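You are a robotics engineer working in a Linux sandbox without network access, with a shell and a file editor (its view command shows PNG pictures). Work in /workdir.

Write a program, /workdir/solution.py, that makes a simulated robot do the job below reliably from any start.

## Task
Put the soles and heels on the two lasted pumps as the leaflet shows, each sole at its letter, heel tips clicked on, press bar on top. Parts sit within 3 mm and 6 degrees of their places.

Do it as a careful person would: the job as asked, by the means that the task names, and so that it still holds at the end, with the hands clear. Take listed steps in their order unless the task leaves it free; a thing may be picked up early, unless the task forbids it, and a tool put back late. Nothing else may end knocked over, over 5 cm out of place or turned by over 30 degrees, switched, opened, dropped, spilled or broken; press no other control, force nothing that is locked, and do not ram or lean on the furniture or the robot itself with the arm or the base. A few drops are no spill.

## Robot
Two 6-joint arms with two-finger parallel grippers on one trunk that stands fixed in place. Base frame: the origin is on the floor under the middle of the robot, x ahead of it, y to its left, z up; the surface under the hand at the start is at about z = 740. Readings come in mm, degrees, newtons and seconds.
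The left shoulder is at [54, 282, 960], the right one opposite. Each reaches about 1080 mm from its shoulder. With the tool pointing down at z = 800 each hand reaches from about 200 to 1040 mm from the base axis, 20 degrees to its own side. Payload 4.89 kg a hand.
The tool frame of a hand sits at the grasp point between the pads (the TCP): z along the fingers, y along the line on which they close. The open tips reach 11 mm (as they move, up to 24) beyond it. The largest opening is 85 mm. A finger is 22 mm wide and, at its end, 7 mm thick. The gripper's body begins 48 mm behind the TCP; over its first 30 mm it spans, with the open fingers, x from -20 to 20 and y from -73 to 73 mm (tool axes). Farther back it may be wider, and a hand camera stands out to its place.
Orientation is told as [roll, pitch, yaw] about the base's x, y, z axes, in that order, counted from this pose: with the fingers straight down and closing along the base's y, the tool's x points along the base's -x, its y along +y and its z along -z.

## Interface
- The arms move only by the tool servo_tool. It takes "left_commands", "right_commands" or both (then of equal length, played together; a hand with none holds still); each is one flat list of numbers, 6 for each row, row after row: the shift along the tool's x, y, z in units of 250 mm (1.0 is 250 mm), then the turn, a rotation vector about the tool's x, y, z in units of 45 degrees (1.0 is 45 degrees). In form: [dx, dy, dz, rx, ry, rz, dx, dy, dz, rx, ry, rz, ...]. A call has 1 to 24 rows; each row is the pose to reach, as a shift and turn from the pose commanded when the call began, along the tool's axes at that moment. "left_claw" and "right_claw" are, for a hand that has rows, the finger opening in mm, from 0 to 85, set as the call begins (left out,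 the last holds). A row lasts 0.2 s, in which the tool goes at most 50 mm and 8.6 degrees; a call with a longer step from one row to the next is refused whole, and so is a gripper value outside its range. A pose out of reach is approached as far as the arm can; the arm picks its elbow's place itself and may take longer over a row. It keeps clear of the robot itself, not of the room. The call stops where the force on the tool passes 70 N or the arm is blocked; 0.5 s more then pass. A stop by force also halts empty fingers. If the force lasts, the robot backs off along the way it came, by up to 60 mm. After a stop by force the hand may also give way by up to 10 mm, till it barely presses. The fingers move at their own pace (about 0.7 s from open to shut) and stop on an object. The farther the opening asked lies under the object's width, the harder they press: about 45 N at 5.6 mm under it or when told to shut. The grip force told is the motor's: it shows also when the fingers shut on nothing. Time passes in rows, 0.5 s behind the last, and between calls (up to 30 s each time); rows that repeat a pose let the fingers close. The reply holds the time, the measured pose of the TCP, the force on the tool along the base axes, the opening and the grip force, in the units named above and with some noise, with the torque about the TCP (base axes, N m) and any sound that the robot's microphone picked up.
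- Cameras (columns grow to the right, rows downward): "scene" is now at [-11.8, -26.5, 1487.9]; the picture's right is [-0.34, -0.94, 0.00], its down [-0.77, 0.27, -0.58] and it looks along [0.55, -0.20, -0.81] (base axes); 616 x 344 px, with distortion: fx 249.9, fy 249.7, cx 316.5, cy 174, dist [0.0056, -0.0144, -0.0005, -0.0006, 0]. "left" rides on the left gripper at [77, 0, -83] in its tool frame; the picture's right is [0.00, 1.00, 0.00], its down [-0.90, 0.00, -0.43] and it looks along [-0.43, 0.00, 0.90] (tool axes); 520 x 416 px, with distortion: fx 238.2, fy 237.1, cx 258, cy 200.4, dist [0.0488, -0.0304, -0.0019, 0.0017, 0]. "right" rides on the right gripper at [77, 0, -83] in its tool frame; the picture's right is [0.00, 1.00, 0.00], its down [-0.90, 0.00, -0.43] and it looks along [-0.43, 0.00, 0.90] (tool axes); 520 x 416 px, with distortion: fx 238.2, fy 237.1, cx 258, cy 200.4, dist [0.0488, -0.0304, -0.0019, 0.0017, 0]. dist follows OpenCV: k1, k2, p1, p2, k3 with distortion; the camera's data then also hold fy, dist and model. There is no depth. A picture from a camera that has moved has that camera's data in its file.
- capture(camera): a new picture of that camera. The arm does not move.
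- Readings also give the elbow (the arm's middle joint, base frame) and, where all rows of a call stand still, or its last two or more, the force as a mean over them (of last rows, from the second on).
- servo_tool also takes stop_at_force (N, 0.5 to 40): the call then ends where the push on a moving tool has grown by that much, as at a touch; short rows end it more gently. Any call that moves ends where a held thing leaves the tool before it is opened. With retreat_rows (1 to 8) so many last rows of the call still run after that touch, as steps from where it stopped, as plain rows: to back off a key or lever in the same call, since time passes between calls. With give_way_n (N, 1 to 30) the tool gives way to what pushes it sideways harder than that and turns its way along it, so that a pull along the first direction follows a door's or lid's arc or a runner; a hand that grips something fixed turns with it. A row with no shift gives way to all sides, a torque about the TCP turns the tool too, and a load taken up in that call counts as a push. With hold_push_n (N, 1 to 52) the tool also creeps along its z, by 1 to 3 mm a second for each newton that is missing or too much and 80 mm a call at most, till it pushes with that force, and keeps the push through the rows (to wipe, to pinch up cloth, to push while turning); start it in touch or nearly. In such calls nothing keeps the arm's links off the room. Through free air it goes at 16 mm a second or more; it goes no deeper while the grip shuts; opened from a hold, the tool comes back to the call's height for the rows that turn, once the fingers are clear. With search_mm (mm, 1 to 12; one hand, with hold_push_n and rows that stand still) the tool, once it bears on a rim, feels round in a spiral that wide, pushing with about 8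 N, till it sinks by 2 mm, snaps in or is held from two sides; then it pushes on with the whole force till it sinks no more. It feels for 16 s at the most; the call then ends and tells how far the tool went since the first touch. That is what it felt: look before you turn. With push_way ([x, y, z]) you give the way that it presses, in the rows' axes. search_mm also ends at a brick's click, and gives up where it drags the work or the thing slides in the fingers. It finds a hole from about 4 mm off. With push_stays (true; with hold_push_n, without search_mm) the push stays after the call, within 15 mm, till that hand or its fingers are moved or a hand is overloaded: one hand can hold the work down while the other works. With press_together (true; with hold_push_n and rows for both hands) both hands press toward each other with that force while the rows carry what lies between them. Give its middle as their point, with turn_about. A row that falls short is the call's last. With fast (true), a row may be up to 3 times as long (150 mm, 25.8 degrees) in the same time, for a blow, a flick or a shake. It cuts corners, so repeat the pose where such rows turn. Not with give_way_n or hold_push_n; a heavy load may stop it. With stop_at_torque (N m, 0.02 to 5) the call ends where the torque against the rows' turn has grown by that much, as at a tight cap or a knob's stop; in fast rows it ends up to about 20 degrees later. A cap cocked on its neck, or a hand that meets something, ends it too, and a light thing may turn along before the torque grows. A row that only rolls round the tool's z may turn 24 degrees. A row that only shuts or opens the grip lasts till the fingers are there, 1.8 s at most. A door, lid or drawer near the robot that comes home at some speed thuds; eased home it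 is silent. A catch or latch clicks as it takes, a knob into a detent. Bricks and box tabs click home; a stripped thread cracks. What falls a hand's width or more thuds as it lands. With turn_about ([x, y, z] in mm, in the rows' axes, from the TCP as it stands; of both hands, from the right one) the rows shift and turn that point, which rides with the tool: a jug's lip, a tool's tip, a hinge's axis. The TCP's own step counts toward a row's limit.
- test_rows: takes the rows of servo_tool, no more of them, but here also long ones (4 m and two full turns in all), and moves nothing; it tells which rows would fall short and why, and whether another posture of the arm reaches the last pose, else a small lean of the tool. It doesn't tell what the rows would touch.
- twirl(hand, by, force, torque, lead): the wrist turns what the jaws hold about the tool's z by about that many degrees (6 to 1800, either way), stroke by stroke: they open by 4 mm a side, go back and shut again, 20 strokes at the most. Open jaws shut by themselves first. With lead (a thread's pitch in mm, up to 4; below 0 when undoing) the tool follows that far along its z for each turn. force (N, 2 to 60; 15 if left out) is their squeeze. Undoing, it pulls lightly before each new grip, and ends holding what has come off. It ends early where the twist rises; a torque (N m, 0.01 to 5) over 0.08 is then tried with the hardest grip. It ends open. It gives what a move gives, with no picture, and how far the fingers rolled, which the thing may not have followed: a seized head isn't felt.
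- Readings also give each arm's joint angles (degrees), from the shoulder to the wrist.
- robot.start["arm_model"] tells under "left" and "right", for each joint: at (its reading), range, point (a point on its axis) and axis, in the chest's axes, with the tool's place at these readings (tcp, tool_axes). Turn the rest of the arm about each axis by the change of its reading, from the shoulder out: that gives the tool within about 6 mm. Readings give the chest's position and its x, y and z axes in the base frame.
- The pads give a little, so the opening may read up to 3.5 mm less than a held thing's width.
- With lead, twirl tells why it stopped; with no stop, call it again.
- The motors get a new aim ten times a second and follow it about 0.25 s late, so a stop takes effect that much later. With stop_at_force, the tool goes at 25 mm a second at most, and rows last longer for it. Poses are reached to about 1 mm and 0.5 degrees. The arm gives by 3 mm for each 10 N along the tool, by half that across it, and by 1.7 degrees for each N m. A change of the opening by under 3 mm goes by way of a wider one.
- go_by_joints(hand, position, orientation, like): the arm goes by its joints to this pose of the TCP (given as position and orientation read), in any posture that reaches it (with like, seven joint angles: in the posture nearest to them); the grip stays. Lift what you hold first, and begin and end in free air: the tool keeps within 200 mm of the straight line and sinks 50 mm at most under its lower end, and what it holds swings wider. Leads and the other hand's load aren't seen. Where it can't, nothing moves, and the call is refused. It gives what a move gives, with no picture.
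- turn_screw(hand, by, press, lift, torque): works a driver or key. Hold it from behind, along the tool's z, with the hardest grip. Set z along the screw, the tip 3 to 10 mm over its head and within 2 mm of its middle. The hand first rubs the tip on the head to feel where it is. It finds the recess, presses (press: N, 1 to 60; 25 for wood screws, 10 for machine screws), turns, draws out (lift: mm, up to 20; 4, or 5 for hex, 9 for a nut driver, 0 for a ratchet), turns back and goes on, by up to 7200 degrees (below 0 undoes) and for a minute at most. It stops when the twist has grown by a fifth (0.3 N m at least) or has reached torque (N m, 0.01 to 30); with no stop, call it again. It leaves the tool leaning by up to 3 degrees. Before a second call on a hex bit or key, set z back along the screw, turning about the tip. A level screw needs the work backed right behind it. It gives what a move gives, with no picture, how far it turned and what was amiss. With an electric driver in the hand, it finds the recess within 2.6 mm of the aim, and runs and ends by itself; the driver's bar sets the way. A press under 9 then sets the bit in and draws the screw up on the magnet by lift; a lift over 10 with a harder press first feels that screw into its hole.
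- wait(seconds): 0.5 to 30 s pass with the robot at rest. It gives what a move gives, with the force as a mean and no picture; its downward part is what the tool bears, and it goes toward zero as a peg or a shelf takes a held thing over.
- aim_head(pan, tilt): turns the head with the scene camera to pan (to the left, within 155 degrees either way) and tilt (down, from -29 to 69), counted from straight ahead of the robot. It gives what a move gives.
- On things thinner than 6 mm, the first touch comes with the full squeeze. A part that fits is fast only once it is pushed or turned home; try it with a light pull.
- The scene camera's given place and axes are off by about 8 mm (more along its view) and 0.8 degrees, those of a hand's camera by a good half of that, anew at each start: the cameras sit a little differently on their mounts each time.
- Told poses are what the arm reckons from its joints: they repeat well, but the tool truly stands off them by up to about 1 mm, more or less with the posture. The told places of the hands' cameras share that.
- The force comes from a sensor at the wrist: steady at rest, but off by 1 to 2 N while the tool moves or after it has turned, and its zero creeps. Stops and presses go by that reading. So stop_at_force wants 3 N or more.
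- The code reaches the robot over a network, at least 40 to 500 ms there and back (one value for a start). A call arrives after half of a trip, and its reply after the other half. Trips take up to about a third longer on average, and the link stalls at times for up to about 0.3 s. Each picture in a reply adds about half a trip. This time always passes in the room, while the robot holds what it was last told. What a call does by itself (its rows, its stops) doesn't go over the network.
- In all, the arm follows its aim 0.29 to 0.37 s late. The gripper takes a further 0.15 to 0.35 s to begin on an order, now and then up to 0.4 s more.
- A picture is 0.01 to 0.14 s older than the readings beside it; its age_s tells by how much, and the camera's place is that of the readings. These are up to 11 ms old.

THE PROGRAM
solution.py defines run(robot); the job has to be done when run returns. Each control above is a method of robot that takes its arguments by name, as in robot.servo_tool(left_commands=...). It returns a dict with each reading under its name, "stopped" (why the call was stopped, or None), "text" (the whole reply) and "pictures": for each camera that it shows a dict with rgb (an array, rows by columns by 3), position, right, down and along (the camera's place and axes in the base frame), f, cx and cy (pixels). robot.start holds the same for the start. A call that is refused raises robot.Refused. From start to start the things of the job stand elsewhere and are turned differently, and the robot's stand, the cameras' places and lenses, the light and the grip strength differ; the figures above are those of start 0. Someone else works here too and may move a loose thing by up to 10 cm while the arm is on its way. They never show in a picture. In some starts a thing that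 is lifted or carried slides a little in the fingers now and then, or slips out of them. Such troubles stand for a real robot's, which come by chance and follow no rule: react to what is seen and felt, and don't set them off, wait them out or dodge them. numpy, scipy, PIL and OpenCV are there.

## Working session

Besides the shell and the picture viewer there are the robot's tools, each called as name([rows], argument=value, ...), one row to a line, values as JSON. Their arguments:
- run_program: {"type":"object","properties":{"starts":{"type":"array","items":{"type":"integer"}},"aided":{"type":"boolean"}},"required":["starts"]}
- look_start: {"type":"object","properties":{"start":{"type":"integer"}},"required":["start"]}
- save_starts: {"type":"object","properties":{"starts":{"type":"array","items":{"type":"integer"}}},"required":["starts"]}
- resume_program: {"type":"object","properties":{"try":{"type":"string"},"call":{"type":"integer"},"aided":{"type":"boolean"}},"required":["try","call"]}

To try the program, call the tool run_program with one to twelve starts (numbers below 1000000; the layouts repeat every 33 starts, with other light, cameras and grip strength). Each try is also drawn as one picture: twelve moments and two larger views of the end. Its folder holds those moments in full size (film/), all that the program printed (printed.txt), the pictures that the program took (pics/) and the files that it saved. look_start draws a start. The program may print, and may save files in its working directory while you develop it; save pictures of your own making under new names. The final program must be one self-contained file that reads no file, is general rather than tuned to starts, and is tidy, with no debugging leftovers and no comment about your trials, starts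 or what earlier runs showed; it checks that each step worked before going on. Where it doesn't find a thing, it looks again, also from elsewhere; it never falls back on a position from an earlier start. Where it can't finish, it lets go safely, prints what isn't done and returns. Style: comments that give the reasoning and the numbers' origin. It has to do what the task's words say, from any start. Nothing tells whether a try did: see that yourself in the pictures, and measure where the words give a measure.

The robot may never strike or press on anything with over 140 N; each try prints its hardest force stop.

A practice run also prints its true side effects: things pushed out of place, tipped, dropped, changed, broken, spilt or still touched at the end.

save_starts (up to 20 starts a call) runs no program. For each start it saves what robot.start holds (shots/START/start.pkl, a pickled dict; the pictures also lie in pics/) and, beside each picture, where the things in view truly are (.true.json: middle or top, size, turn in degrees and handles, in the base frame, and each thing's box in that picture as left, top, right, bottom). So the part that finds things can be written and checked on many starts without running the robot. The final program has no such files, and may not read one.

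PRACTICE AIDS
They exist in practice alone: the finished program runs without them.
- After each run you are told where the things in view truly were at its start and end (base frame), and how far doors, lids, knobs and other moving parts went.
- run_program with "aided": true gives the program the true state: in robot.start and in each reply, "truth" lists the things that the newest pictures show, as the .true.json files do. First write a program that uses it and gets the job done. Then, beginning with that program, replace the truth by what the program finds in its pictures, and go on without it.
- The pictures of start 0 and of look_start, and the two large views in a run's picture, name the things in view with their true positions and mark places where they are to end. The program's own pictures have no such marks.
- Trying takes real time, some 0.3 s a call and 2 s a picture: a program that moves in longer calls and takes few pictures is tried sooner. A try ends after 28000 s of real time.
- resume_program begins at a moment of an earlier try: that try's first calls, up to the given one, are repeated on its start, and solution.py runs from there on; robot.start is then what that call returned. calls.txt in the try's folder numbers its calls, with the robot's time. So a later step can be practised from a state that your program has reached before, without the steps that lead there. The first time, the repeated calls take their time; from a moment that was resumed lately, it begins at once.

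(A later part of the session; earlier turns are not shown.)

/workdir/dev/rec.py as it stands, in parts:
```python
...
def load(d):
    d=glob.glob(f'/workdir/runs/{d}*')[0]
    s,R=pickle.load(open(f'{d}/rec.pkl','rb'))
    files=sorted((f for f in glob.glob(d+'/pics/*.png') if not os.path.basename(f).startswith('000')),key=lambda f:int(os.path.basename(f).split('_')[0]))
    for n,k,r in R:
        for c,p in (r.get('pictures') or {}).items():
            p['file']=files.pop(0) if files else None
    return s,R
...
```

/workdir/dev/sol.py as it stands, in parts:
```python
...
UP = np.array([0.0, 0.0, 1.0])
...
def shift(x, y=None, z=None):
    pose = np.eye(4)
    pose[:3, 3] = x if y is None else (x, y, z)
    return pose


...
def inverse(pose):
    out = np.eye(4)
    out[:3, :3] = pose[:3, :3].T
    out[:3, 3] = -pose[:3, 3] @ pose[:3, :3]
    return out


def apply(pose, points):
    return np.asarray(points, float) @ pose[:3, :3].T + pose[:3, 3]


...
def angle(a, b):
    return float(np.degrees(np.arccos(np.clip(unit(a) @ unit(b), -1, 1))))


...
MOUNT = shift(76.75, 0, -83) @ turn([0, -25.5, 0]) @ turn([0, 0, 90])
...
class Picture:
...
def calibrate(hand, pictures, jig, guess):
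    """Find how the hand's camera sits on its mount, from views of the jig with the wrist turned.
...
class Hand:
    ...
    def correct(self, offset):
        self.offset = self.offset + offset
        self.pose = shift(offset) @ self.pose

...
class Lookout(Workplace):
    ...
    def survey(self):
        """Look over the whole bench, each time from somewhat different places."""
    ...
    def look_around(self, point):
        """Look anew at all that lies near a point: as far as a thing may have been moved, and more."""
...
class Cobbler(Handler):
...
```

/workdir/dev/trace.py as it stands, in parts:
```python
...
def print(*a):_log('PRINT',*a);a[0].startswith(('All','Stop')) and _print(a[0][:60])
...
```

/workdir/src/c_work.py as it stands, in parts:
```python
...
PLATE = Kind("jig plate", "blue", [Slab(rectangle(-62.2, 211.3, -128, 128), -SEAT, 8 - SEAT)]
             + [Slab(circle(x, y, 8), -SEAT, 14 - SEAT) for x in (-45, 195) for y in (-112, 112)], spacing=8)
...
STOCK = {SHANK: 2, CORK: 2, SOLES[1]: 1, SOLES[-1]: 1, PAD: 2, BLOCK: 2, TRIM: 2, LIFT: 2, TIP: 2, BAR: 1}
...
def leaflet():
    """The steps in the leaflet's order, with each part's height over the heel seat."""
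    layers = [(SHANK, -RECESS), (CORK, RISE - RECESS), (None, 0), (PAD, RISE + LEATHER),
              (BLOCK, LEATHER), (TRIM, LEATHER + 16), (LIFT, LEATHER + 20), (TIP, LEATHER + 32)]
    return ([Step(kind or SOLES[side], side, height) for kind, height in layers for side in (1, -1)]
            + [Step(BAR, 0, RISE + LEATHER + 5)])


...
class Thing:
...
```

```bash
cd /workdir; cat src/e_scan.py src/h_look.py
```

```text
# ------------------------------------------------------------------------------------------------
# Finding things on the bench
# ------------------------------------------------------------------------------------------------

class Scan:
    """Edges and colours of several pictures, thrown onto level planes over a part of the bench.

    A real edge falls on the same spot from every view in the plane of its own height, so a shape
    is looked for by summing along its rim through these planes.
    """
    CELL, LAYER, LAYERS = 2.0, 6.0, 10

    def __init__(self, place, pictures, low, high, kinds, floor=BENCH):
        self.pictures, self.floor = pictures, floor
        self.masks = [picture.past_shoes(place.jig, place.jig_pose) if floor < OVER_RESTS else picture.free
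                      for picture in pictures]
        self.corner = np.r_[low[:2], floor + 3]
        self.steps = np.array([self.CELL, self.CELL, self.LAYER])
        self.size = np.r_[np.ceil(np.subtract(high[:2], low[:2]) / self.CELL), self.LAYERS].astype(int)
        self.grid = np.float32(np.moveaxis(np.indices(self.size[:2]), 0, -1) * self.CELL + self.corner[:2])
        self.seen = np.zeros((self.LAYERS, *self.size[:2]), np.float32)
        self.edges = np.zeros((2, *self.seen.shape), np.float32)
        self.tints = {colour: np.zeros(self.seen.shape, np.float16)
                      for colour in {"green"} | {guise.colour for kind in kinds for guise in kind.guises}}
        for picture, mask in zip(pictures, self.masks):
            self.add(picture, mask)
        self.indoors = place.jig.room_distance(apply(inverse(place.jig_pose), np.insert(self.grid, 2, BENCH, -1))) > 2
        share = self.indoors / (self.seen + 0.01)
        self.edges *= share
        for colour, tint in self.tints.items():
            self.tints[colour] = np.uint8(tint * share * 100 + 0.5)  # per cent, to save memory

    def add(self, picture, mask):
        eye = picture.pose[:3, 3]
        height = eye[2] - BENCH
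        first, last = (np.clip((eye[:2] + side * 1.4 * height - self.corner[:2]) / self.CELL, 0, self.size[:2])
                       .astype(int) for side in (-1, 1))
        if np.any(last - first < 5):
            return
        window = np.s_[first[0]:last[0], first[1]:last[1]]
        smooth = cv2.GaussianBlur(picture.opponent, (0, 0), 170 / height)
        likenesses = [picture.likeness(colour) for colour in self.tints]
        steep = np.float32((300 / height) / (1 + np.sum((self.grid[window] - eye[:2]) ** 2, -1) / height ** 2) ** 3)
        for layer in range(self.LAYERS):
            plane = np.insert(self.grid[window], 2, self.corner[2] + layer * self.LAYER, -1)
            pixels = np.float32(picture.project(plane))
            plan = sample(smooth, pixels)
            dx, dy = (cv2.Sobel(plan, cv2.CV_32F, *order, scale=1 / 8) for order in ((0, 1), (1, 0)))
            # Twice the edge's angle, so that it doesn't matter which side is the lighter one.
            doubled = [product @ np.ones(3, np.float32) for product in (dx * dx - dy * dy, 2 * dx * dy)]
            strongest = cv2.dilate(np.hypot(*doubled), np.ones((3, 3))) + 3.5 ** 2
            weight = sample(np.float32(mask), pixels) * steep
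            shares = [1] + [d / strongest for d in doubled] + [sample(likeness, pixels) for likeness in likenesses]
            for total, share in zip([self.seen, *self.edges, *self.tints.values()], shares):
                total[layer][window] += weight * share

    def read(self, volume, points):
        cells = np.moveaxis((points - self.corner) / self.steps, -1, 0)[[2, 0, 1]]
        return ndimage.map_coordinates(volume, cells, float, order=1, mode="nearest")

    def score(self, kind, poses):
        """How well each pose's rim lies on edges and its face on the kind's colour."""
        edges = np.vstack([thinned(kind.rim, 48), thinned(kind.marks, 12)])
        rim, face = apply_each(poses, edges[:, 0]), apply_each(poses, thinned(kind.face, 24))
        along = apply_each(poses, edges[:, 1]) - poses[:, None, :3, 3]
        doubled = 2 * np.arctan2(along[..., 0], -along[..., 1])
        on_edges = self.read(self.edges[0], rim) * np.cos(doubled) + self.read(self.edges[1], rim) * np.sin(doubled)
        return on_edges.mean(1) * (0.4 + 0.006 * self.read(self.tints[kind.colour], face).mean(1))

    def sweep(self, kind, rests):
        """Try every place, heading and rest in 4 mm steps. Gives scores with poses, the best first."""
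        bins = np.float32(np.arange(8) * np.pi / 4)
        pad = int(1.5 * kind.radius / 4) + 2
        maps = [[np.int16(cv2.dilate(np.maximum(cos * np.cos(a) + sin * np.sin(a), 0), np.ones((3, 3)))[::2, ::2] * 500)
                 for a in bins] + [np.int16(tint[::2, ::2]) * 5]
                for cos, sin, tint in zip(*self.edges, self.tints[kind.colour])]
        maps = np.pad(maps, [(0, 0), (0, 0), (pad, pad), (pad, pad)])
        rows, columns = np.array(maps.shape[2:]) - 2 * pad

        def mean(points, channels):
            total = np.zeros((rows, columns), np.int16)
            cells = np.round((points - [0, 0, 3]) / [4, 4, self.LAYER]).astype(int) + [pad, pad, 0]
            for (i, j, layer), channel in zip(cells.tolist(), channels):
                total += maps[min(max(layer, 0), self.LAYERS - 1), channel, i:i + rows, j:j + columns]
            return total * np.float32(0.002 / len(points))

        rim, face, found = thinned(kind.rim, 28), thinned(kind.face, 12), []
        for rest, lowest in itertools.product(rests, (0,) if kind.colour == "board" else (0, 7, 14)):
            for heading in np.linspace(0, 360, int(kind.radius * 1.2), endpoint=False):
                pose = flat([0, 0, lowest - apply(rest, kind.skin)[:, 2].min()], heading) @ rest
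                pose[:2, 3] -= apply(pose, kind.centre)[:2]
                along = rim[:, 1] @ pose[:2, :3].T
                points, ways = apply(pose, rim[:, 0]), np.arctan2(along[:, 0], -along[:, 1]) * 8 / np.pi
                ways = np.round(ways).astype(int) % 8
                # Both sides have to match, or any straight edge would get half the score.
                scores = np.sqrt(mean(points[:14], ways[:14]) * mean(points[14:], ways[14:]))
                scores *= 0.4 + 0.6 * mean(apply(pose, face), itertools.repeat(8))
                for _ in range(2):
                    _, best, _, (j, i) = cv2.minMaxLoc(scores)
                    found.append((best, shift(*self.corner[:2] + [4 * i, 4 * j], self.floor) @ pose))
                    cv2.circle(scores, (j, i), 6, 0, -1)
        return sorted(found, key=lambda item: -item[0])

    def polish(self, kind, pose):
        """Climb to the best score nearby, with ever smaller random changes of all six coordinates."""
        random = np.random.default_rng(0)
        half = (kind.body.high - kind.body.low) / 2
        usual = np.r_[2, 2, 3, np.degrees([2.5 / half[1], 3.5 / half[0], 2.5 / half[0]])]
        if kind.colour == "board":
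            usual[2:5] = 0
        for size in (1.3, 1, 1, 0.7, 0.5, 0.35, 0.25):
            steps = random.normal(size=(120, 6)) * usual * size * (random.random((120, 6)) < 0.6)
            steps[0] = 0
            poses = np.tile(np.eye(4), (len(steps), 1, 1))
            poses[:, :3, :3] = Rotation.from_rotvec(steps[:, 3:], degrees=True).as_matrix()
            poses[:, :3, 3] = steps[:, :3] + kind.centre - poses[:, :3, :3] @ kind.centre
            poses = pose @ poses
            poses[:, 2, 3] = np.maximum(poses[:, 2, 3], self.floor - (poses[:, 2, :3] @ kind.skin.T).min(1))
            scores = self.score(kind, poses)
            pose = poses[scores.argmax()]
        return scores.max(), pose

    def verify(self, kind, pose, tilt=10):
        """Fit the shape to the pictures that show it best, and rate it by edges, marks and colour."""
        face = apply(pose, kind.face)
        ratings = [picture.shows(picture.project(face), mask).mean() * unit(picture.pose[:3, 3] - face[0])[2]
                   / np.linalg.norm(picture.pose[:3, 3] - face[0]) for picture, mask in zip(self.pictures, self.masks)]
        best = [i for i in np.argsort(ratings)[::-1][:5] if ratings[i] >= 0.3 * max(ratings)]
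        pictures, masks = [self.pictures[i] for i in best], [self.masks[i] for i in best]
        spread = (10, 10, 0.5, 0.1, 0.1, 10) if kind.colour == "board" else (10, 10, 10, tilt, tilt, 10)
        pose, merit = fit(kind, pose, pictures, (3, 2, 1.5, 1.5), spread, masks)
        if len(kind.marks):
            merit *= 0.6 + 0.4 * min(support(kind.marks, pose, pictures, masks) / 0.7, 1)
        if kind is TIP and support(np.vstack(hole_rims(TIP.body.high[2])), pose, pictures, masks) > 0.4:
            merit *= 0.7  # its sockets show, so it is on its back
        colour = self.read(self.tints[kind.colour], apply(pose, kind.face)).mean() / 100
        sunk = self.floor - apply(pose, kind.skin)[:, 2].min()  # a flatter look-alike fits only there
        return Thing(kind, pose, merit * min(0.3 + colour, 1) * np.interp(sunk, (3, 10), (1, 0.7)))

    def candidates(self, kind, places=4, fallen=False):
        """Sightings in all guises, the best first. A small part that has fallen may also lean, to any side."""
        tilts = [turn([x, y, 0]) for x, y in np.r_[circle(0, 0, 35, 7), circle(0, 0, 60, 11)]]
        searches = [(guise, guise.rests) for guise in kind.guises]
        if fallen and kind.radius < 40 and self.floor == BENCH:
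            searches += [(guise, tilts @ guise.rests[0]) for guise in kind.guises]
        return sorted((thing for guise, rests in searches for thing in self.sightings(guise, rests, places)),
                      key=lambda thing: -thing.merit)

    def sightings(self, kind, rests, places):
        """The likeliest few places of the kind, each with its rival ways of lying there."""
        groups = []
        for score, pose in self.sweep(kind, rests):
            if score < 0.25:
                break
            group = next((g for g in groups if gap(g[0][1], pose, kind.centre)[0] < 0.6 * kind.radius), None)
            if group is None and len(groups) < places:
                groups.append([(score, pose)])
            elif group and len(group) < 8 and score > 0.75 * group[0][0]:
                apart = np.array([np.abs(apply(p - pose, kind.skin)).max() for _, p in group])
                if apart.min() > 9 and np.sum(apart < 0.5 * kind.radius) < 3:
                    group.append((score, pose))
        found = []
        for group in groups:
            rivals = [self.polish(kind, pose) for _, pose in group]
            enough = max(0.15, 0.75 * max(score for score, _ in rivals))
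            found += [self.verify(kind, pose) for score, pose in rivals if score >= enough]
        return found

    def clutter(self, known):
        """Whatever else hides the bench from all views, as boxes as high as it could be."""
        hidden = (self.tints["green"] < 15) & (self.seen > 0.3) & self.indoors
        for thing in known:
            plane = np.insert(self.grid, 2, thing.centre[2], -1)
            hidden &= thing.kind.body.across(apply(inverse(thing.pose), plane)) > 10
        count, labels = cv2.connectedComponents(cv2.morphologyEx(np.uint8(hidden[0]), cv2.MORPH_OPEN, np.ones((7, 7))))
        heights, found = np.cumprod(hidden, 0).sum(0) * self.LAYER, []
        for cells in (labels == k for k in range(1, count)):
            middle, size, heading = cv2.minAreaRect(self.grid[cells])
            height = np.percentile(heights[cells], 80)
            outline = rectangle(-0.5, 0.5, -0.5, 0.5) * np.add(size, 4)
            box = Slab(outline, 0, height + 6 if height < self.LAYERS * self.LAYER else 110)
            found.append(Thing(Kind("clutter", None, [box], spacing=20), flat([*middle, BENCH], heading)))
        return found


# ------------------------------------------------------------------------------------------------
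# Looking for the jig and the parts
# ------------------------------------------------------------------------------------------------

class Lookout(Workplace):
    def find_jig(self):
        """Find the jig roughly with the head's camera, then exactly, and the cameras' mounts with it."""
        picture = self.robot.start["pictures"]["scene"]
        for pan in (-20, 0, -40, 25, None):
            pose, score = spot_jig(Picture(picture), self.jig, shift(600, 0, BENCH + SEAT), 560, 8)
            if score > 0.45:
                self.jig_pose = pose
                break
            if pan is None:
                raise Setback("the jig is not to be seen")
            for hand in self.hands:  # an arm may be in the way
                hand.play(hand.sweep(hand.pose, shift(380, hand.side * 380, 1130) @ DOWN))
            self.robot.aim_head(pan=pan, tilt=50)
            picture = self.robot.capture(camera="scene")["pictures"]["scene"]
        for hand in self.hands:
            pictures, first = [], hand is self.right
            # The jig has to show in different parts of the picture and with the wrist turned,
            # or a shifted or turned camera can't be told from a shifted or turned jig.
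            for x, y, roll in ((-110, 0, -100), (0, 130, 0), (0, -130, 0), (-110, 0, 80), (0, 0, 160), (0, 0, 0)):
                with contextlib.suppress(Setback):
                    pictures.append(self.view(hand, apply(self.jig_pose, self.jig.pale + [x, y, 0]), 200,
                                              roll=roll, slant=10, margin=40 if first else 15))
            pose, share = calibrate(hand, pictures, self.jig, self.jig_pose)
            if share < 0.5:
                raise Setback("the %s camera doesn't show the jig" % hand.name)
            if first:
                self.jig_pose = pose
            hand.correct(apply(self.jig_pose, self.jig.centre) - apply(pose, self.jig.centre))

    def loose(self, kind):
        return [thing for thing in self.things if thing.kind is kind and not thing.fitted]

    def nearer_hand(self, points, distance):
        return min(self.hands, key=lambda hand: self.viewpoint(hand, points, distance, slant=0)[1]
                   + 0.02 * np.linalg.norm(points.mean(0) - hand.base) + 3 * hand.side)

    def take_stock(self, scans, least, fallen):
        """Enter the scans' best sightings, as many as there are parts and no two in one place."""
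        found = [thing for kind in STOCK for thing in self.loose(kind) if thing.merit < SURE]
        self.things = [thing for thing in self.things if thing not in found]
        wanted = [kind for kind in STOCK if sum(thing.kind is kind for thing in self.things) < STOCK[kind]]
        for new in (thing for scan in scans for kind in wanted for thing in scan.candidates(kind, fallen=fallen)):
            new.merit *= 0.7 ** sum(old.kind is new.kind and new.overlaps(old) for old in self.phantoms)
            if new.merit > least:
                found.append(new)
        for new in sorted(found, key=lambda thing: -thing.merit):
            if (sum(thing.kind is new.kind for thing in self.things) < STOCK[new.kind]
                    and not any(new.overlaps(thing) for thing in self.things if thing.kind in STOCK)):
                self.things.append(new)

    def scans(self, pictures, area, heights):
        """Scans from these heights over the bench; each finds what lies up to 20 mm higher."""
        return (Scan(self, pictures, *area, STOCK, BENCH + height) for height in heights)

    def survey(self):
        """Look over the whole bench, each time from somewhat different places."""
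        patch = np.array([[x, y, -SEAT] for x in (-130, 0, 130) for y in (-200, 0, 200)])
        again = bool(self.things)  # then a part is missing, and may have fallen on top of something
        scatter = 50 if again else 0
        pictures = []
        for hand in self.hands[::-1]:
            for x, y in ((-170, 120), (40, 120), (250, 150), (250, 350), (40, 350), (-170, 350)):
                aim = np.r_[[x, hand.side * y] + self.random.uniform(-scatter, scatter, 2), 0]
                with contextlib.suppress(Setback):
                    pictures.append(self.view(hand, apply(self.jig_pose, patch + aim), 330 - scatter, slant=10))
        area = self.jig_pose[:2, 3] + [[-390, -490], [420, 640]]
        scan = Scan(self, pictures, *area, [*STOCK, *BOARDS.values()])
        self.things = [thing for thing in self.things if thing.fitted] + [Thing(PLATE, self.jig_pose)]
        for side, board in BOARDS.items():
            # Only the faint rests tell a board's ends apart, but it always points the way the shoes do.
            self.things += [Thing(board, thing.pose @ turn([0, 0, 180 * (thing.pose[0, 0] < 0)]), thing.merit)
                            for thing in scan.candidates(board, 2)
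                            if side * (thing.centre - self.jig_pose[:3, 3])[1] > 0][:1]
        self.take_stock(itertools.chain([scan], self.scans(pictures, area, (21, 42) * again)), 0.35, again)
        self.things += scan.clutter(self.things)

    def views_of(self, points, distance, count=3):
        hand, pictures = self.nearer_hand(points, distance), []
        for _ in range(count):
            pictures.append(self.view(hand, points, distance, used=pictures))
        return pictures

    def look_around(self, point):
        """Look anew at all that lies near a point: as far as a thing may have been moved, and more."""
        pictures = self.views_of(np.c_[circle(*point[:2], 130, 8), np.full(8, BENCH)], 290)
        on_jig = []
        if PLATE.body.across(apply(inverse(self.jig_pose), point)) < 40:  # it may lie on the shoes
            higher = self.views_of(apply(self.jig_pose, self.jig.maroon + 30 * UP), 270)
            middle = apply(self.jig_pose, self.jig.centre)
            on_jig = self.scans(higher, (middle - 220, middle + 220), SEAT + np.array([-24, -3, 18, 39]))
            pictures += higher
        self.things = [thing for thing in self.things if thing.kind not in STOCK or thing.fitted
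                       or np.linalg.norm((thing.centre - point)[:2]) > 140]
        on_bench = self.scans(pictures, (point - 250, point + 250), (0, 21, 42))
        self.take_stock(itertools.chain(on_bench, on_jig), 0.5, True)

    @staticmethod
    def on_shoes(thing):
        return thing.centre[2] > OVER_RESTS

    def look_closely(self, hand, thing, views=2):
        """The part as close views show it, or None where it isn't there."""
        kind, pictures = thing.kind, []
        floor = thing.low[2] - 3 if self.on_shoes(thing) or thing.low[2] > BENCH + 20 else BENCH
        while True:
            pictures.append(self.view(hand, apply(thing.pose, kind.rim[:, 0]), 150 + 0.6 * kind.radius, used=pictures))
            if len(pictures) < views:
                continue
            scan = Scan(self, pictures, thing.centre - kind.radius - 40, thing.centre + kind.radius + 40, [kind], floor)
            expected = scan.verify(thing.guise, thing.pose, 1 if thing.fitted else 10)
            found = [new for new in scan.candidates(kind, 2) + [expected]
                     if not any(new.overlaps(old) for old in self.things if old.kind is kind and old is not thing)]
            favour = 0.1 if thing.fitted else 0.03  # a recess's outline rivals that of its part
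            best = max(found, key=lambda new: new.merit + favour * (new is expected), default=None)
            if best and best.merit > (SURE if len(pictures) == views else 0.57):
                if kind in THIN:
                    lying = flat([*best.pose[:2, 3], BENCH], heading_of(best.pose))
                    if np.abs(apply(best.pose - lying, kind.skin)).max() < 2:  # that much is the pictures' error
                        best = Thing(kind, lying, best.merit)
                    self.note_face(best, thing, pictures)
                reversed_ = kind is BAR and best.pose[:3, 0] @ thing.pose[:3, 0] < 0  # its ends are alike
                return Thing(kind, best.pose @ turn([0, 0, 180]), best.merit) if reversed_ else best
            if len(pictures) > views:
                return None

    def note_face(self, new, old, pictures):
        """A thin part that still lies on its 14 mm pedestal is right side up, and shows how that face looks."""
        if abs(new.pose[2, 3] - BENCH - 14) < 3.5 and angle(new.pose[:3, 2], UP) < 8:
            new.on_back, grain = False, grain_of(new.kind, new.pose, pictures)
            if grain.agreement > self.grains.get(new.kind, Grain(None, 0.25)).agreement:  # noise stays under that
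                self.grains[new.kind] = grain
        elif max(gap(new.pose, old.pose)) < 8:
            new.on_back = old.on_back

    def fly_over(self, thing):
        """Pictures from along a level line close over the part; none where there is no room for that.

        The wrist doesn't turn between them, so the arm's errors are the same in all.
        """
        for height, hand, heading in itertools.product((108, 120, 135), self.hands, range(0, 360, 45)):
            middle = flat(thing.centre + height * UP, heading_of(thing.pose) + heading) @ DOWN
            poses = np.array([middle @ shift([12, y, 0] - MOUNT[:3, 3]) for y in range(-72, 73, 24)])
            if self.arm_room(hand, poses).min() > 8 and self.clearance(hand, poses, (0, 42, 85)).min() > 8:
                return [self.view_from(hand, pose) for pose in poses]
        return []

    def lies_on_back(self, thing):
        """Whether a thin part lies the wrong way up. None if it must first be moved to where that can be seen.

        The trim tapers like the rest of the heel: its underside is 1.6 % larger. Cork and pad have
        another grain there, which correlates by about 0.1 with that of the upper face, against 0.5 to 1.
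        """
        kind, known = thing.kind, self.grains.get(thing.kind)
        if kind is TRIM or known:
            pictures = self.fly_over(thing)
            if not pictures:
                return None
            if kind is TRIM:
                return bool(oversize(kind, thing.pose, pictures) > 0.75)
            grain = grain_of(kind, fit(kind, thing.pose, pictures)[0], pictures)
            if grain.agreement > 0.45:
                return correlation(known.pattern, grain.pattern) < 0.25
        print("Nothing shows which face of the %s is up; it is used as it lies." % kind.name)
        return False
```

```bash
cd /workdir; sed -n 1,120p src/d_vision.py; cat dev/ds.py; cat dev/m7.py; cat dev/fuzz.py | head -80
```

```text
# ------------------------------------------------------------------------------------------------
# The gripper's shape, in the tool frame
# ------------------------------------------------------------------------------------------------

def finger_reach(opening):
    """How far the tips stand beyond the TCP: they swing on 57.5 mm links (checked by touch)."""
    return np.sqrt(57.5 ** 2 - (opening / 2 - 5.5) ** 2) - 32.8


def gripper_blocks(opening):
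    """Pads, finger backs, links and palm: each a half width in x and a convex outline in (y, z)."""
    y, z = opening / 2, finger_reach(opening)
    elbow = np.array([63 + 0.11 * opening, -64 - 0.33 * opening])
    half = [(11, [(y, z), (y + 7.5, z), (y + 7.5, z - 38), (y, z - 38)]),
            (9, [(y + 7, z - 7), (y + 13.5, z - 7), (y + 14, z - 38), (y + 7, z - 38)]),
            (15, [(y + 2, z - 37), (y + 32, z - 45), elbow, elbow - [22, 8]]),
            (19.5, [(y + 1, z - 39), (y + 14, z - 39), (20, -82), (6, -82)]),
            (19.5, [(0, -48), (16, -48), (43, -85), (0, -100)])]
    return [(x, np.array(outline, float) * [side, 1]) for x, outline in half for side in (1, -1)]


def block_points(half_width, outline, spacing):
    rim = np.vstack([np.linspace(a, b, int(np.ceil(np.linalg.norm(b - a) / spacing)), endpoint=False)
                     for a, b in zip(outline, np.roll(outline, -1, 0))])
    across = np.linspace(-half_width, half_width, int(np.ceil(2 * half_width / spacing)) + 1)
    return np.c_[np.repeat(across, len(rim)), np.tile(rim, (len(across), 1))]


@functools.lru_cache(64)
def finger_points(opening):
    return np.vstack([block_points(*block, 7.6) for block in gripper_blocks(opening)[:4]])


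@functools.lru_cache(64)
def body_points(opening):
    """Links, palm, the camera, and the box on the gripper's back."""
    camera = block_points(19, rectangle(-21, 21, -113, -83), 21) + [82, 0, 0]
    box = block_points(13, rectangle(-17, 17, -123, -85), 26) + [-44, 0, 0]
    return np.vstack([block_points(*block, 15) for block in gripper_blocks(opening)[4:6]]
                     + [block_points(*block, 20) for block in gripper_blocks(opening)[6:]] + [camera, box])


# ------------------------------------------------------------------------------------------------
# Pictures, and fitting a shape's edges to them
# ------------------------------------------------------------------------------------------------

# A hand camera's nominal right, down and along axes and place, in the tool frame.
MOUNT = shift(76.75, 0, -83) @ turn([0, -25.5, 0]) @ turn([0, 0, 90])
# The middle of what it sees beside the fingers, and the turns of the tool that aim this downward.
GAZE = unit([-0.25, 0, 1])
VIEWS = np.array([turn([slant * np.cos(bearing), slant * np.sin(bearing), 0]) @ turn([180, 0, 0])
                  @ turn([0, 0, roll]) @ turn(swing(GAZE, UP))
                  for slant in range(0, 51, 10) for bearing in np.radians(range(0, 360 if slant else 1, 30))
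                  for roll in range(0, 360, 30)])
# Brightness and two colour differences. Shadows change mostly the first, so colour counts for more.
OPPONENT = np.float32([[0.3, 0.55, 0.15], [1, -1, 0], [0.45, 0.45, -0.9]])
# Colours as measured against the bench's green, which takes out light and colour cast:
# log(red / green), log(blue / green), their scatter, and the range of log(brightness).
COLOURS = {"green": (0, 0, 0.05, 0.06, -2, 1), "steel": (0.19, 0.13, 0.06, 0.06, -0.45, 2),
           "black": (0.22, 0.12, 0.06, 0.07, -2, -0.6), "cork": (0.52, -0.35, 0.04, 0.05, -0.7, 0.4),
           "leather": (0.44, -0.25, 0.05, 0.05, -0.5, 2), "board": (0.4, -0.23, 0.08, 0.08, -0.9, 2),
           "maroon": (1.1, 0.37, 0.3, 0.15, -2.5, -0.3), "brass": (0.39, -0.62, 0.07, 0.17, -0.9, 2),
           "pine": (0.29, -0.08, 0.06, 0.07, -0.6, 2), "yellow": (0.42, -0.6, 0.08, 0.22, -0.7, 2)}
# Edge samples of a shape, where a picture shows them, and how much each of them tells.
Edges = collections.namedtuple("Edges", "points pixels normal outward trust clear")
# The fine pattern on a face, and how well the views of it agree.
Grain = collections.namedtuple("Grain", "pattern agreement")


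def sample(image, pixels):
    return cv2.remap(image, np.float32(pixels), None, cv2.INTER_LINEAR)


class Picture:
    def __init__(self, data, hand=None):
        self.rgb, self.hand = data["rgb"], hand
        self.lens = (data["f"], data.get("fy", data["f"]), data["cx"], data["cy"], *data.get("dist", [0] * 5)[:4])
        self.told = shift(data["position"])
        left, _, right = np.linalg.svd(np.array([data["right"], data["down"], data["along"]], float).T)
        self.told[:3, :3] = left @ right
        self.free = np.ones(self.rgb.shape[:2], np.uint8)
        if hand:
            # The camera's axes are told more finely than the tool's, but its place has an offset
            # of its own, so that is taken from the tool's reading.
            self.tool = self.told @ inverse(MOUNT)
            self.tool[:3, 3] = hand.pose[:3, 3]
            self.told = shift(-hand.offset) @ self.tool @ MOUNT
            self.opening = hand.opening
            self.mask_gripper()
            some = self.rgb[::4, ::4].reshape(-1, 3) + 2.0
            bench = (some[:, 1] > np.maximum(1.06 * some[:, 0], 1.02 * some[:, 2])) & (np.abs(some[:, 1] - 145) < 95)
            if bench.mean() > 0.05:
                hand.greens.append(np.median(some[bench], 0))
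        self.opponent = self.rgb.astype(np.float32) @ OPPONENT.T

    @property
    def pose(self):
        return shift(self.hand.offset) @ self.told @ self.hand.mount_error if self.hand else self.told

    def project(self, points, pose=None):
        pose = self.pose if pose is None else pose
        c = (points - pose[:3, 3]) @ pose[:3, :3]
        depth = np.maximum(c[..., 2], 1.0)
        x, y = c[..., 0] / depth, c[..., 1] / depth
        fx, fy, cx, cy, k1, k2, p1, p2 = self.lens
        r2 = x * x + y * y
        fade = np.minimum(1, 2.2 / (r2 + 1e-9))  # the lens model folds back beyond the corners
        radial = 1 + r2 * fade * (k1 + k2 * r2 * fade)
        return np.stack([cx + fx * (x * radial + fade * (2 * p1 * x * y + p2 * (r2 + 2 * x * x))),
                         cy + fy * (y * radial + fade * (2 * p2 * x * y + p1 * (r2 + 2 * y * y)))], -1)

    def blot(self, mask, points, margin=2):
        """Clear the picture of the points' convex hull, as far as it is before the camera, from a mask."""
        depth = (points - self.pose[:3, 3]) @ self.pose[:3, 2] - 10
        front, back = depth > 0, depth <= 0
        if not front.any():
            return
        share = (depth[front, None] / (depth[front, None] - depth[back]))[..., None]
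        cuts = points[front, None] * (1 - share) + points[back] * share
        hull = cv2.convexHull(np.int32(self.project(np.vstack([points[front], *cuts])) + 0.5))
"""Run(d): pictures and logged looks of a recorded run, with the current sources"""
import sys,re,os,pickle,glob;sys.path.insert(0,'/workdir/dev')
import rec,sol
from viz import *
np.set_printoptions(precision=2,suppress=True,linewidth=170)
K={k.name:k for k in STOCK};_J=Jig();sol.Jig=lambda:_J
class Run:
    def __init__(s,d):
        s.d=d;s.start,s.R=rec.load(d);s.W=W=Cobbler(s);s.log=open(f'/workdir/runs/{d}/log.txt').read().split('\n')
        s.H={h.name:h for h in W.hands};fn=f'/workdir/runs/{d}/cal.pkl'
        n=int(next(l for l in s.log if ' jig ' in l).split()[0])
        if not os.path.exists(fn):
            W.jig_pose=spot_jig(Picture(s.start['pictures']['scene']),W.jig,shift(600,0,835),560,8)[0]
            for h in W.hands:
                pose,_=calibrate(h,[s.pic(i) for i in s.captures(0,n) if s.R[i][1]['camera']==h.name],W.jig,W.jig_pose)
                if h is W.right:W.jig_pose=pose
                h.correct(apply(W.jig_pose,W.jig.centre)-apply(pose,W.jig.centre))
            for i in s.captures(n,n+28):s.pic(i)
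            pickle.dump((W.jig_pose,[(h.mount_error,h.offset,h.greens) for h in W.hands]),open(fn,'wb'))
        W.jig_pose,C=pickle.load(open(fn,'rb'))
        for h,c in zip(W.hands,C):h.mount_error,h.offset,h.greens=c
    def captures(s,a,b):return [i for i in range(a,min(b,len(s.R))) if s.R[i][0]=='capture']
    def pic(s,i):
        h=s.H[s.R[i][1]['camera']];j=i
        while s.R[j][0]!='servo_tool':j-=1
        h.read(s.R[j][2]);p=dict(s.R[i][2]['pictures'][h.name]);p['rgb']=cv2.imread(p['file'])[...,::-1].copy()
        return Picture(p,h)
    def truth(s,i,name):return [t for t in s.R[i][2].get('truth') or [] if t['name']==name]
    def looks(s):
        """(call, 'close'|'inspect', kind, step, capture indices, line)"""
        steps={x.name:x for x in leaflet()};prev=0;st=leaflet()[0]
        for l in s.log:
            w=l.split()
            if len(w)<2 or not w[0].isdigit():continue
            n=int(w[0])
            if w[1]=='STEP':st=steps[' '.join(w[2:-1])]
            if w[1]=='inspect':yield n,'inspect',st.kind,st,s.captures(prev,n),l
            if w[1]=='close' and w[3]!='None':yield n,'close',K[w[3]+' '+w[4]],st,s.captures(prev,n),l
            prev=n
def runs(*prefixes):
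    for p in prefixes:
        for d in sorted(glob.glob(f'/workdir/runs/{p}*/log.txt')):yield Run(d.split('/')[-2])
def nums(l):return [[float(x) for x in g.split()] for g in re.findall(r'\(([-\d. ]+)\)',l)]
import sys;sys.path.insert(0,'dev')
if len(sys.argv)>1:import sol_old;sys.modules['sol']=sol_old
from ds import *
import time
for d,k,c,spans in (('043_start324',SOLES[1],[667,-61,769],((0,30),(42,70),(70,82))),('044_start325',SOLES[-1],[717,-320,769],((0,30),(30,57),(57,69),(69,97),(97,109),(384,391)))):
    r=Run(d);c=np.array(c,float)
    for a,b in spans:
        pics=[r.pic(i) for i in r.captures(a,b)];S=Scan(r.W,pics,c-300,c+300,[k]);t0=time.process_time();T=S.candidates(k)
        print(d,a,b,[(round(t.merit,2),round(np.linalg.norm(t.centre-c)),round(angle(t.pose[:3,2],UP))) for t in T[:3]],'%.1fs'%(time.process_time()-t0),flush=True)
"""Displace parts of logged surveys at random and see whether the planner has an answer."""
import sys,re,glob;sys.path.insert(0,'dev')
from why import *
K={k.name:k for k in STOCK};W=state('022_start148',211)
def world(d):
    l=next(l for l in open(d+'/log.txt') if ' survey ' in l);W.things=[]
    for name,x,y,z,h,t in re.findall(r'([a-z]+ [a-z]+) [\d.]+\((\S+) (\S+) (\S+)\)h(\S+) t(\d+)',l):
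        c=np.array([x,y,z],float)
        if name=='jig plate':W.jig_pose=shift(587.3,c[1],835);W.things.append(Thing(PLATE,W.jig_pose));continue
        k=BOARDS[1 if c[1]>W.jig_pose[1,3] else -1] if name=='parts board' else K[name]
        h=float(h)%180-180*(float(h)%180>90) if name=='parts board' else float(h)
        P=flat([0,0,0],h)@turn([0,min(float(t),20)*(k.radius>60),0]);P[:3,3]=c-apply(P,k.centre);W.things.append(Thing(k,P))
    for h in W.hands:h.pose=W.rest_pose(h);h.grip=None;h.opening=85
def drop(k,xy,heading):
    P=flat([0,0,0],heading)@turn([0,20.5 if k is SHANK else 11 if k in SOLES.values() else 0,0])
    P[:3,3]=np.r_[xy-apply(P,k.centre)[:2],740-apply(P,k.skin)[:,2].min()];pts=np.vstack([k.skin,k.face,k.face-[0,0,1.5]])
    for z in(0,6,8):
        if W.distance(apply(shift(0,0,z+1.2)@P,pts)).min()>0:return shift(0,0,z)@P
@functools.lru_cache(None)
def cover(k):return np.vstack([slab.face_points(0.65, 0) for slab in k.slabs])
def tumble(k,xy,heading):
    """let it down onto whatever is there: lowest centre of mass by descent from level"""
    half=k.radius+15;g=np.mgrid[-half:half:1.5,-half:half:1.5].transpose(1,2,0)+xy;H=np.full(g.shape[:2],740.)
    for t in W.things:
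        if t.fitted or np.any(t.low[:2]>xy+half) or np.any(t.high[:2]<xy-half):continue
        p=apply(t.pose,cover(t.kind));i=np.round((p[:,:2]-xy+half)/1.5).astype(int);ok=np.all((i>=0)&(i<len(H)),1)
        np.maximum.at(H,(i[ok,0],i[ok,1]),p[ok,2])
    u=k.body.face_points(2.5,0);u[:,2]=k.body.bottom(u[:,0]);com=u.mean(0)+[0,0,1.5];u=np.vstack([u,k.body.edges(1.5)[1][:,0]])-com
    def at(a):
        R=turn([0,0,heading])@turn([a[0],a[1],0]);p=apply(R,u);i=np.clip(np.round((p[:,:2]+half)/1.5).astype(int),0,len(H)-1)
        z=(H[i[:,0],i[:,1]]-p[:,2]).max();return z,shift(*xy,z)@R@shift(-com)
    a=np.zeros(2)
    for s in(3,1,.3):
        for _ in range(40):
            b=min(a+circle(0,0,s,24),key=lambda b:at(b)[0])
            if at(b)[0]>=at(a)[0]:break
            a=b
    P=at(a)[1]
    if np.abs(a).max()<45 and W.distance(apply(shift(0,0,1.5)@P,k.skin)).min()>-1:return P
def cases(seed,n,mode):
    r=np.random.default_rng(seed);D=sorted(d[:-8] for d in glob.glob('runs/02[0-2]_*/log.txt'));done=0
    while done<n:
        d=D[r.integers(len(D))];world(d);steps=leaflet();i=r.integers(17)
        try:
          for s in steps[:i+1]:
            t=max(W.loose(s.kind),key=lambda t:s.side*t.centre[1]);W.things.remove(t)
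            if s is not steps[i]:x=Thing(s.kind,W.jig_pose@s.places[0]);x.fitted=True;W.things.append(x)
        except ValueError:continue
        a=r.uniform(0,6.28);way=np.r_[np.cos(a),np.sin(a)];goal=apply(W.jig_pose@s.places[0],s.kind.centre)
        xy=t.centre[:2]+way*r.uniform(10,100) if mode!='fallen' else (t.centre+(goal-t.centre)*r.uniform(0,1))[:2]+way*r.uniform(0,50)
        P=(drop if mode=='moved' else tumble)(s.kind,xy,heading_of(t.pose)+r.uniform(-40,40))
        if P is None or xy[0]<230:continue
        t=Thing(s.kind,P);W.things.append(t);done+=1
        yield d,s,t
def answer(t,s):
    g=W.plan(t,s)
    if g:
        try:W.route(g.hand,shift(g.way_in)@t.pose@g.tool);return 'direct' if g.goal is not None else 'move'
        except Setback:return 'NOROUTE'
    b=W.hindrance(t)
    if b:W.things.remove(b);return 'b-'+answer(t,s)
    return 'rake' if W.best_stroke(t)[0] else 'NONE'
if __name__=='__main__':
    C=collections.Counter();bad=[]
    for d,s,t in cases(int(sys.argv[1]),int(sys.argv[2]),sys.argv[3]):
        a=answer(t,s);C[a]+=1
        if a[-1].isupper() or 'rake' in a:
            bad.append((a,s.name,W.jig_pose,[(x.kind.name,x.kind is BOARDS[1],x.pose,x.fitted) for x in W.things]))
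            print(a,d[-3:],s.name,(t.centre-W.jig_pose[:3,3]).round(),round(heading_of(t.pose)),flush=True)
    print(C);pickle.dump(bad,open(f'dev/bad_{sys.argv[3]}.pkl','wb'))
```

```bash
cd /workdir; ls runs/047_start398/pics | head -70 | tr '\n' ' '; echo; ls runs/047_start398/pics | grep png | awk -F_ '$1>=660' | tr '\n' ' '; cat runs/047_start398/pics/676_right.json; cat runs/047_start398/printed.txt; sed -n 660,730p runs/047_start398/calls.txt | cut -c1-140; sed -n 1,131p src/f_arm.py | grep -n "def \|self.offset\|mount_error"
```

```text
000_left.json 000_left.png 000_right.json 000_right.png 000_scene.json 000_scene.png 004_right.json 004_right.png 007_right.json 007_right.png 009_right.json 009_right.png 012_right.json 012_right.png 014_right.json 014_right.png 017_right.json 017_right.png 022_left.json 022_left.png 024_left.json 024_left.png 027_left.json 027_left.png 029_left.json 029_left.png 032_left.json 032_left.png 035_left.json 035_left.png 037_left.json 037_left.png 040_left.json 040_left.png 042_left.json 042_left.png 045_left.json 045_left.png 047_left.json 047_left.png 049_left.json 049_left.png 054_right.json 054_right.png 057_right.json 057_right.png 060_right.json 060_right.png 062_right.json 062_right.png 064_right.json 064_right.png 067_right.json 067_right.png 070_right.json 070_right.png 072_right.json 072_right.png 076_right.json 076_right.png 084_right.json 084_right.png 086_right.json 086_right.png 090_right.json 090_right.png 098_right.json 098_right.png 1000_right.json 1000_right.png 
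1000_right.png 1002_right.png 1004_right.png 1006_right.png 1008_right.png 1010_right.png 1012_right.png 1014_right.png 1018_left.png 1020_left.png 1022_left.png 1024_left.png 1026_left.png 1028_left.png 1033_right.png 1035_right.png 1037_right.png 1039_right.png 1041_right.png 1043_right.png 1045_right.png 1047_right.png 1049_right.png 1051_right.png 1053_right.png 1055_right.png 1057_right.png 1059_right.png 1061_right.png 1063_right.png 1065_right.png 1067_right.png 1069_right.png 1071_right.png 1073_right.png 1078_left.png 1080_left.png 1082_left.png 1084_left.png 1086_left.png 1088_left.png 1092_right.png 1094_right.png 1096_right.png 1098_right.png 1100_right.png 1102_right.png 1104_right.png 1106_right.png 1108_right.png 1110_right.png 1112_right.png 1114_right.png 1116_right.png 1118_right.png 1120_right.png 1122_right.png 1124_right.png 1127_right.png 1133_left.png 1135_left.png 1137_left.png 1139_left.png 1141_left.png 1143_left.png 1147_right.png 1149_right.png 1151_right.png 1153_right.png 1156_right.png 1158_right.png 1160_right.png 1162_right.png 1164_right.png 1166_right.png 1168_right.png 1170_right.png 1175_left.png 1177_left.png 1179_left.png 1181_left.png 1183_left.png 1185_left.png 1189_right.png 1191_right.png 1193_right.png 1195_right.png 1197_right.png 1199_right.png 1201_right.png 1203_right.png 1205_right.png 1207_right.png 1209_right.png 1211_right.png 1215_left.png 1217_left.png 1219_left.png 1221_left.png 1223_left.png 1225_left.png 1230_right.png 1232_right.png 1234_right.png 1236_right.png 1238_right.png 1240_right.png 1242_right.png 1244_right.png 1246_right.png 1248_right.png 1250_right.png 1252_right.png 1256_left.png 1258_left.png 1260_left.png 1262_left.png 1264_left.png 1266_left.png 1270_right.png 1272_right.png 1274_right.png 1276_right.png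 1278_right.png 1280_right.png 1283_right.png 1285_right.png 1287_right.png 1289_right.png 1291_right.png 1293_right.png 1297_left.png 1299_left.png 1301_left.png 1303_left.png 1305_left.png 1307_left.png 1311_right.png 1313_right.png 1316_right.png 1318_right.png 1320_right.png 1322_right.png 1324_right.png 1326_right.png 1328_right.png 1330_right.png 1332_right.png 1334_right.png 1339_left.png 1341_left.png 1343_left.png 1345_left.png 1347_left.png 1349_left.png 1353_right.png 1355_right.png 1357_right.png 1359_right.png 1361_right.png 1363_right.png 1365_right.png 1367_right.png 1369_right.png 1371_right.png 1373_right.png 1375_right.png 1379_left.png 1381_left.png 1383_left.png 1385_left.png 1387_left.png 1389_left.png 1393_right.png 1395_right.png 1397_right.png 1399_right.png 1401_right.png 1403_right.png 1405_right.png 1408_right.png 1410_right.png 1412_right.png 1414_right.png 1416_right.png 661_right.png 663_right.png 666_right.png 676_right.png 678_right.png 681_right.png 683_right.png 686_right.png 688_right.png 692_left.png 694_left.png 696_left.png 698_left.png 700_left.png 702_left.png 706_right.png 708_right.png 710_right.png 712_right.png 716_right.png 718_right.png 720_right.png 722_right.png 724_right.png 726_right.png 728_right.png 730_right.png 733_right.png 735_right.png 737_right.png 739_right.png 741_right.png 744_right.png 749_left.png 751_left.png 753_left.png 755_left.png 757_left.png 759_left.png 763_right.png 765_right.png 767_right.png 769_right.png 771_right.png 773_right.png 775_right.png 778_right.png 780_right.png 782_right.png 784_right.png 786_right.png 788_right.png 790_right.png 792_right.png 794_right.png 796_right.png 798_right.png 802_left.png 804_left.png 806_left.png 808_left.png 810_left.png 812_left.png 817_right.png 819_right.png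 821_right.png 823_right.png 825_right.png 827_right.png 829_right.png 831_right.png 833_right.png 835_right.png 837_right.png 839_right.png 841_right.png 843_right.png 845_right.png 847_right.png 849_right.png 852_right.png 858_left.png 860_left.png 862_left.png 864_left.png 866_left.png 868_left.png 872_right.png 874_right.png 876_right.png 878_right.png 880_right.png 882_right.png 884_right.png 886_right.png 888_right.png 890_right.png 892_right.png 894_right.png 896_right.png 899_right.png 901_right.png 903_right.png 905_right.png 907_right.png 911_left.png 913_left.png 915_left.png 917_left.png 919_left.png 921_left.png 925_right.png 927_right.png 929_right.png 931_right.png 933_right.png 935_right.png 937_right.png 939_right.png 941_right.png 943_right.png 946_right.png 948_right.png 950_right.png 952_right.png 954_right.png 956_right.png 958_right.png 960_right.png 965_left.png 967_left.png 969_left.png 971_left.png 973_left.png 975_left.png 979_right.png 981_right.png 983_right.png 985_right.png 987_right.png 990_right.png 992_right.png 994_right.png 996_right.png 998_right.png {"position": [565.3, -495.0, 1026.2], "right": [-0.9882, -0.002, -0.1535], "down": [-0.019, 0.9939, 0.1093], "along": [0.1524, 0.1109, -0.9821], "f": 238.2, "cx": 258.0, "cy": 200.4, "fy": 237.1, "dist": [0.0488, -0.0304, -0.0019, 0.0017, 0], "model": "radial", "age_s": 0.034}heel tip on pump R: the right hand did not get there: stopped in row 9 (right hand): the held thing left the tool; the commanded pose is now the measured one
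heel tip on pump R: the heel tip is not where it was seen
heel tip on pump R: the heel tip is not where it was seen
heel tip on pump R: the heel tip is not where it was seen
heel tip on pump R: the heel tip is not where it was seen
heel tip on pump R: the heel tip is not where it was seen
heel tip on pump R: the heel tip is not where it was seen
heel tip on pump R: the heel tip is not where it was seen
heel tip on pump R: the heel tip is not where it was seen
heel tip on pump R: no heel tip is to be seen
heel tip on pump R: no heel tip is to be seen
heel tip on pump R: no heel tip is to be seen
heel tip on pump R: no heel tip is to be seen
heel tip on pump R: no heel tip is to be seen
heel tip on pump R: no heel tip is to be seen
heel tip on pump R: no heel tip is to be seen
Stopped: no success with the heel tip on pump R. Not done: heel tip on pump R, press bar.
660 1228.4 s servo_tool
661 1228.6 s capture
662 1230.9 s servo_tool
663 1231.1 s capture
664 1244.2 s servo_tool
665 1244.3 s capture
666 1246.9 s servo_tool
667 1247.0 s capture
668 1249.2 s servo_tool
669 1249.3 s capture
670 1252.2 s servo_tool
671 1252.3 s capture
672 1254.9 s servo_tool
673 1255.0 s capture
674 1257.2 s servo_tool
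675 1257.3 s capture
676 1275.6 s servo_tool
677 1278.3 s servo_tool
678 1278.5 s capture
679 1281.1 s servo_tool
680 1281.2 s capture
681 1284.6 s servo_tool
682 1284.7 s capture
683 1288.5 s servo_tool
684 1288.7 s capture
685 1291.0 s servo_tool
686 1291.2 s capture
687 1293.7 s servo_tool
688 1293.9 s capture
689 1302.3 s servo_tool
690 1304.6 s servo_tool
691 1310.2 s servo_tool
692 1313.0 s servo_tool
693 1313.2 s capture
694 1315.9 s servo_tool
695 1316.0 s capture
696 1318.1 s servo_tool
697 1318.3 s capture
698 1320.6 s servo_tool
699 1320.8 s capture
700 1323.1 s servo_tool
701 1323.2 s capture
702 1325.5 s servo_tool
703 1325.7 s capture
704 1331.5 s servo_tool
705 1333.0 s servo_tool
706 1334.8 s servo_tool
707 1335.0 s capture
708 1337.3 s servo_tool
709 1337.5 s capture
710 1339.6 s servo_tool
711 1339.7 s capture
712 1341.8 s servo_tool
713 1342.0 s capture
714 1343.9 s servo_tool
715 1344.1 s capture
716 1346.1 s servo_tool
717 1346.3 s capture
718 1359.2 s servo_tool
719 1359.3 s capture
720 1362.1 s servo_tool
721 1362.4 s capture
722 1364.4 s servo_tool
723 1364.6 s capture
724 1366.5 s servo_tool
725 1366.7 s capture
726 1369.0 s servo_tool
727 1369.2 s capture
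728 1371.7 s servo_tool
729 1371.9 s capture
730 1383.3 s servo_tool
14:    def __init__(self, robot, name, events):
18:        self.mount_error = np.eye(4)
19:        self.offset = np.zeros(3)  # makes this arm's reckoning agree with the other's
26:    def read(self, reply):
28:        self.pose = shift(np.add(reply[self.name + "_position"], self.offset))
35:    def correct(self, offset):
36:        self.offset = self.offset + offset
39:    def look(self):
42:    def play(self, poses, **options):
57:    def set_claw(self, opening):
61:    def feel(self, goal, force, stride=1.5, way=-UP):
67:    def push(self, force, **options):
70:    def rise(self, height, step=15.0):
73:    def line(self, goal, step=40.0, twist=8.0):
81:    def wrist_axes(self, position, pointing):
89:    def posture(self, poses):
111:    def with_roll(self, position, pointing, roll):
119:    def sweep(self, start, goal, step=45.0):
```

```bash
cd /workdir; cat > dev/pr.py <<'E'
"""PicRun(d): a clean run's pictures only"""
import sys,json;sys.path.insert(0,'/workdir/dev')
from ds import *
class PicRun:
    def __init__(s,d,J,ncal=12):
        s.d=d;s.start,_=rec.load('043_start324');s.W=W=Cobbler(s);s.H={h.name:h for h in W.hands}
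        s.F={int(os.path.basename(f).split('_')[0]):f for f in glob.glob(f'/workdir/runs/{d}/pics/*.png') if '000_' != os.path.basename(f)[:4]}
        s.N=sorted(s.F);W.jig_pose=shift(587.3,J,835)
        for h in W.hands:
            pose,sh=calibrate(h,[s.pic(i) for i in s.N[:ncal] if h.name in s.F[i]],W.jig,W.jig_pose)
            if h is W.right:W.jig_pose=pose
            h.correct(apply(W.jig_pose,W.jig.centre)-apply(pose,W.jig.centre))
        for i in s.N[12:26]:s.pic(i)
    def captures(s,a,b):return [i for i in s.N if a<=i<b]
    def pics(s,a,b):return [s.pic(i) for i in s.captures(a,b)]
    def pic(s,i):
        f=s.F[i];h=s.H[f[:-4].split('_')[-1]];p=json.load(open(f[:-3]+'json'));p['rgb']=cv2.imread(f)[...,::-1].copy()
        told=Picture(p).told;h.pose=shift(h.offset)@told@inverse(MOUNT);h.opening=85
        return Picture(p,h)
E
cat > dev/n1.py <<'E'
from pr import *
import time,resource
r=PicRun('047_start398',-420);W=r.W;print(W.jig_pose[:3,3])
def reset():
    W.things=[Thing(PLATE,W.jig_pose)];W.phantoms=[]
    for s in leaflet()[:15]:
        x=Thing(s.kind,W.jig_pose@s.places[0]);x.fitted=True;W.things.append(x)
def show(t0):print([(t.kind.name,round(t.merit,2),t.centre.round(),round(angle(t.pose[:3,2],UP))) for t in W.things if not t.fitted and t.kind in STOCK],'%.1fs'%(time.process_time()-t0),resource.getrusage(0).ru_maxrss//1000,'MB',flush=True)
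for pt in ([650,-560,800],[620,-500,800]):
    reset();Q=r.pics(676,689);W.view=lambda *a,**k:Q.pop(0);W.nearer_hand=lambda *a:W.right;t0=time.process_time()
    W.look_around(np.array(pt,float));show(t0)
for a,b in((692,719),(749,774),(802,828)):
    reset();Q=r.pics(a,b);print(len(Q));Q=Q+Q[-1:]*3;t0=time.process_time()
    W.survey();show(t0)
E
cd dev; OMP_NUM_THREADS=1 timeout 550 python n1.py
```

```text
[ 586.13 -419.87  835.5 ]
[('heel tip', np.float64(0.88), array([ 672., -638.,  794.]), 1)] 22.5s 210 MB
[('press bar', np.float64(0.89), array([ 425., -385.,  746.]), 1), ('heel tip', np.float64(0.88), array([ 672., -638.,  794.]), 1)] 19.8s 212 MB
12
[('heel tip', np.float64(0.93), array([ 671., -638.,  794.]), 0), ('press bar', np.float64(0.89), array([ 425., -385.,  746.]), 1)] 23.9s 415 MB
12
[('heel tip', np.float64(0.93), array([ 672., -638.,  794.]), 0), ('press bar', np.float64(0.89), array([ 425., -385.,  746.]), 0)] 22.1s 415 MB
12
[('heel tip', np.float64(0.92), array([ 671., -638.,  794.]), 0), ('press bar', np.float64(0.88), array([ 425., -385.,  745.]), 0)] 22.8s 415 MB
```

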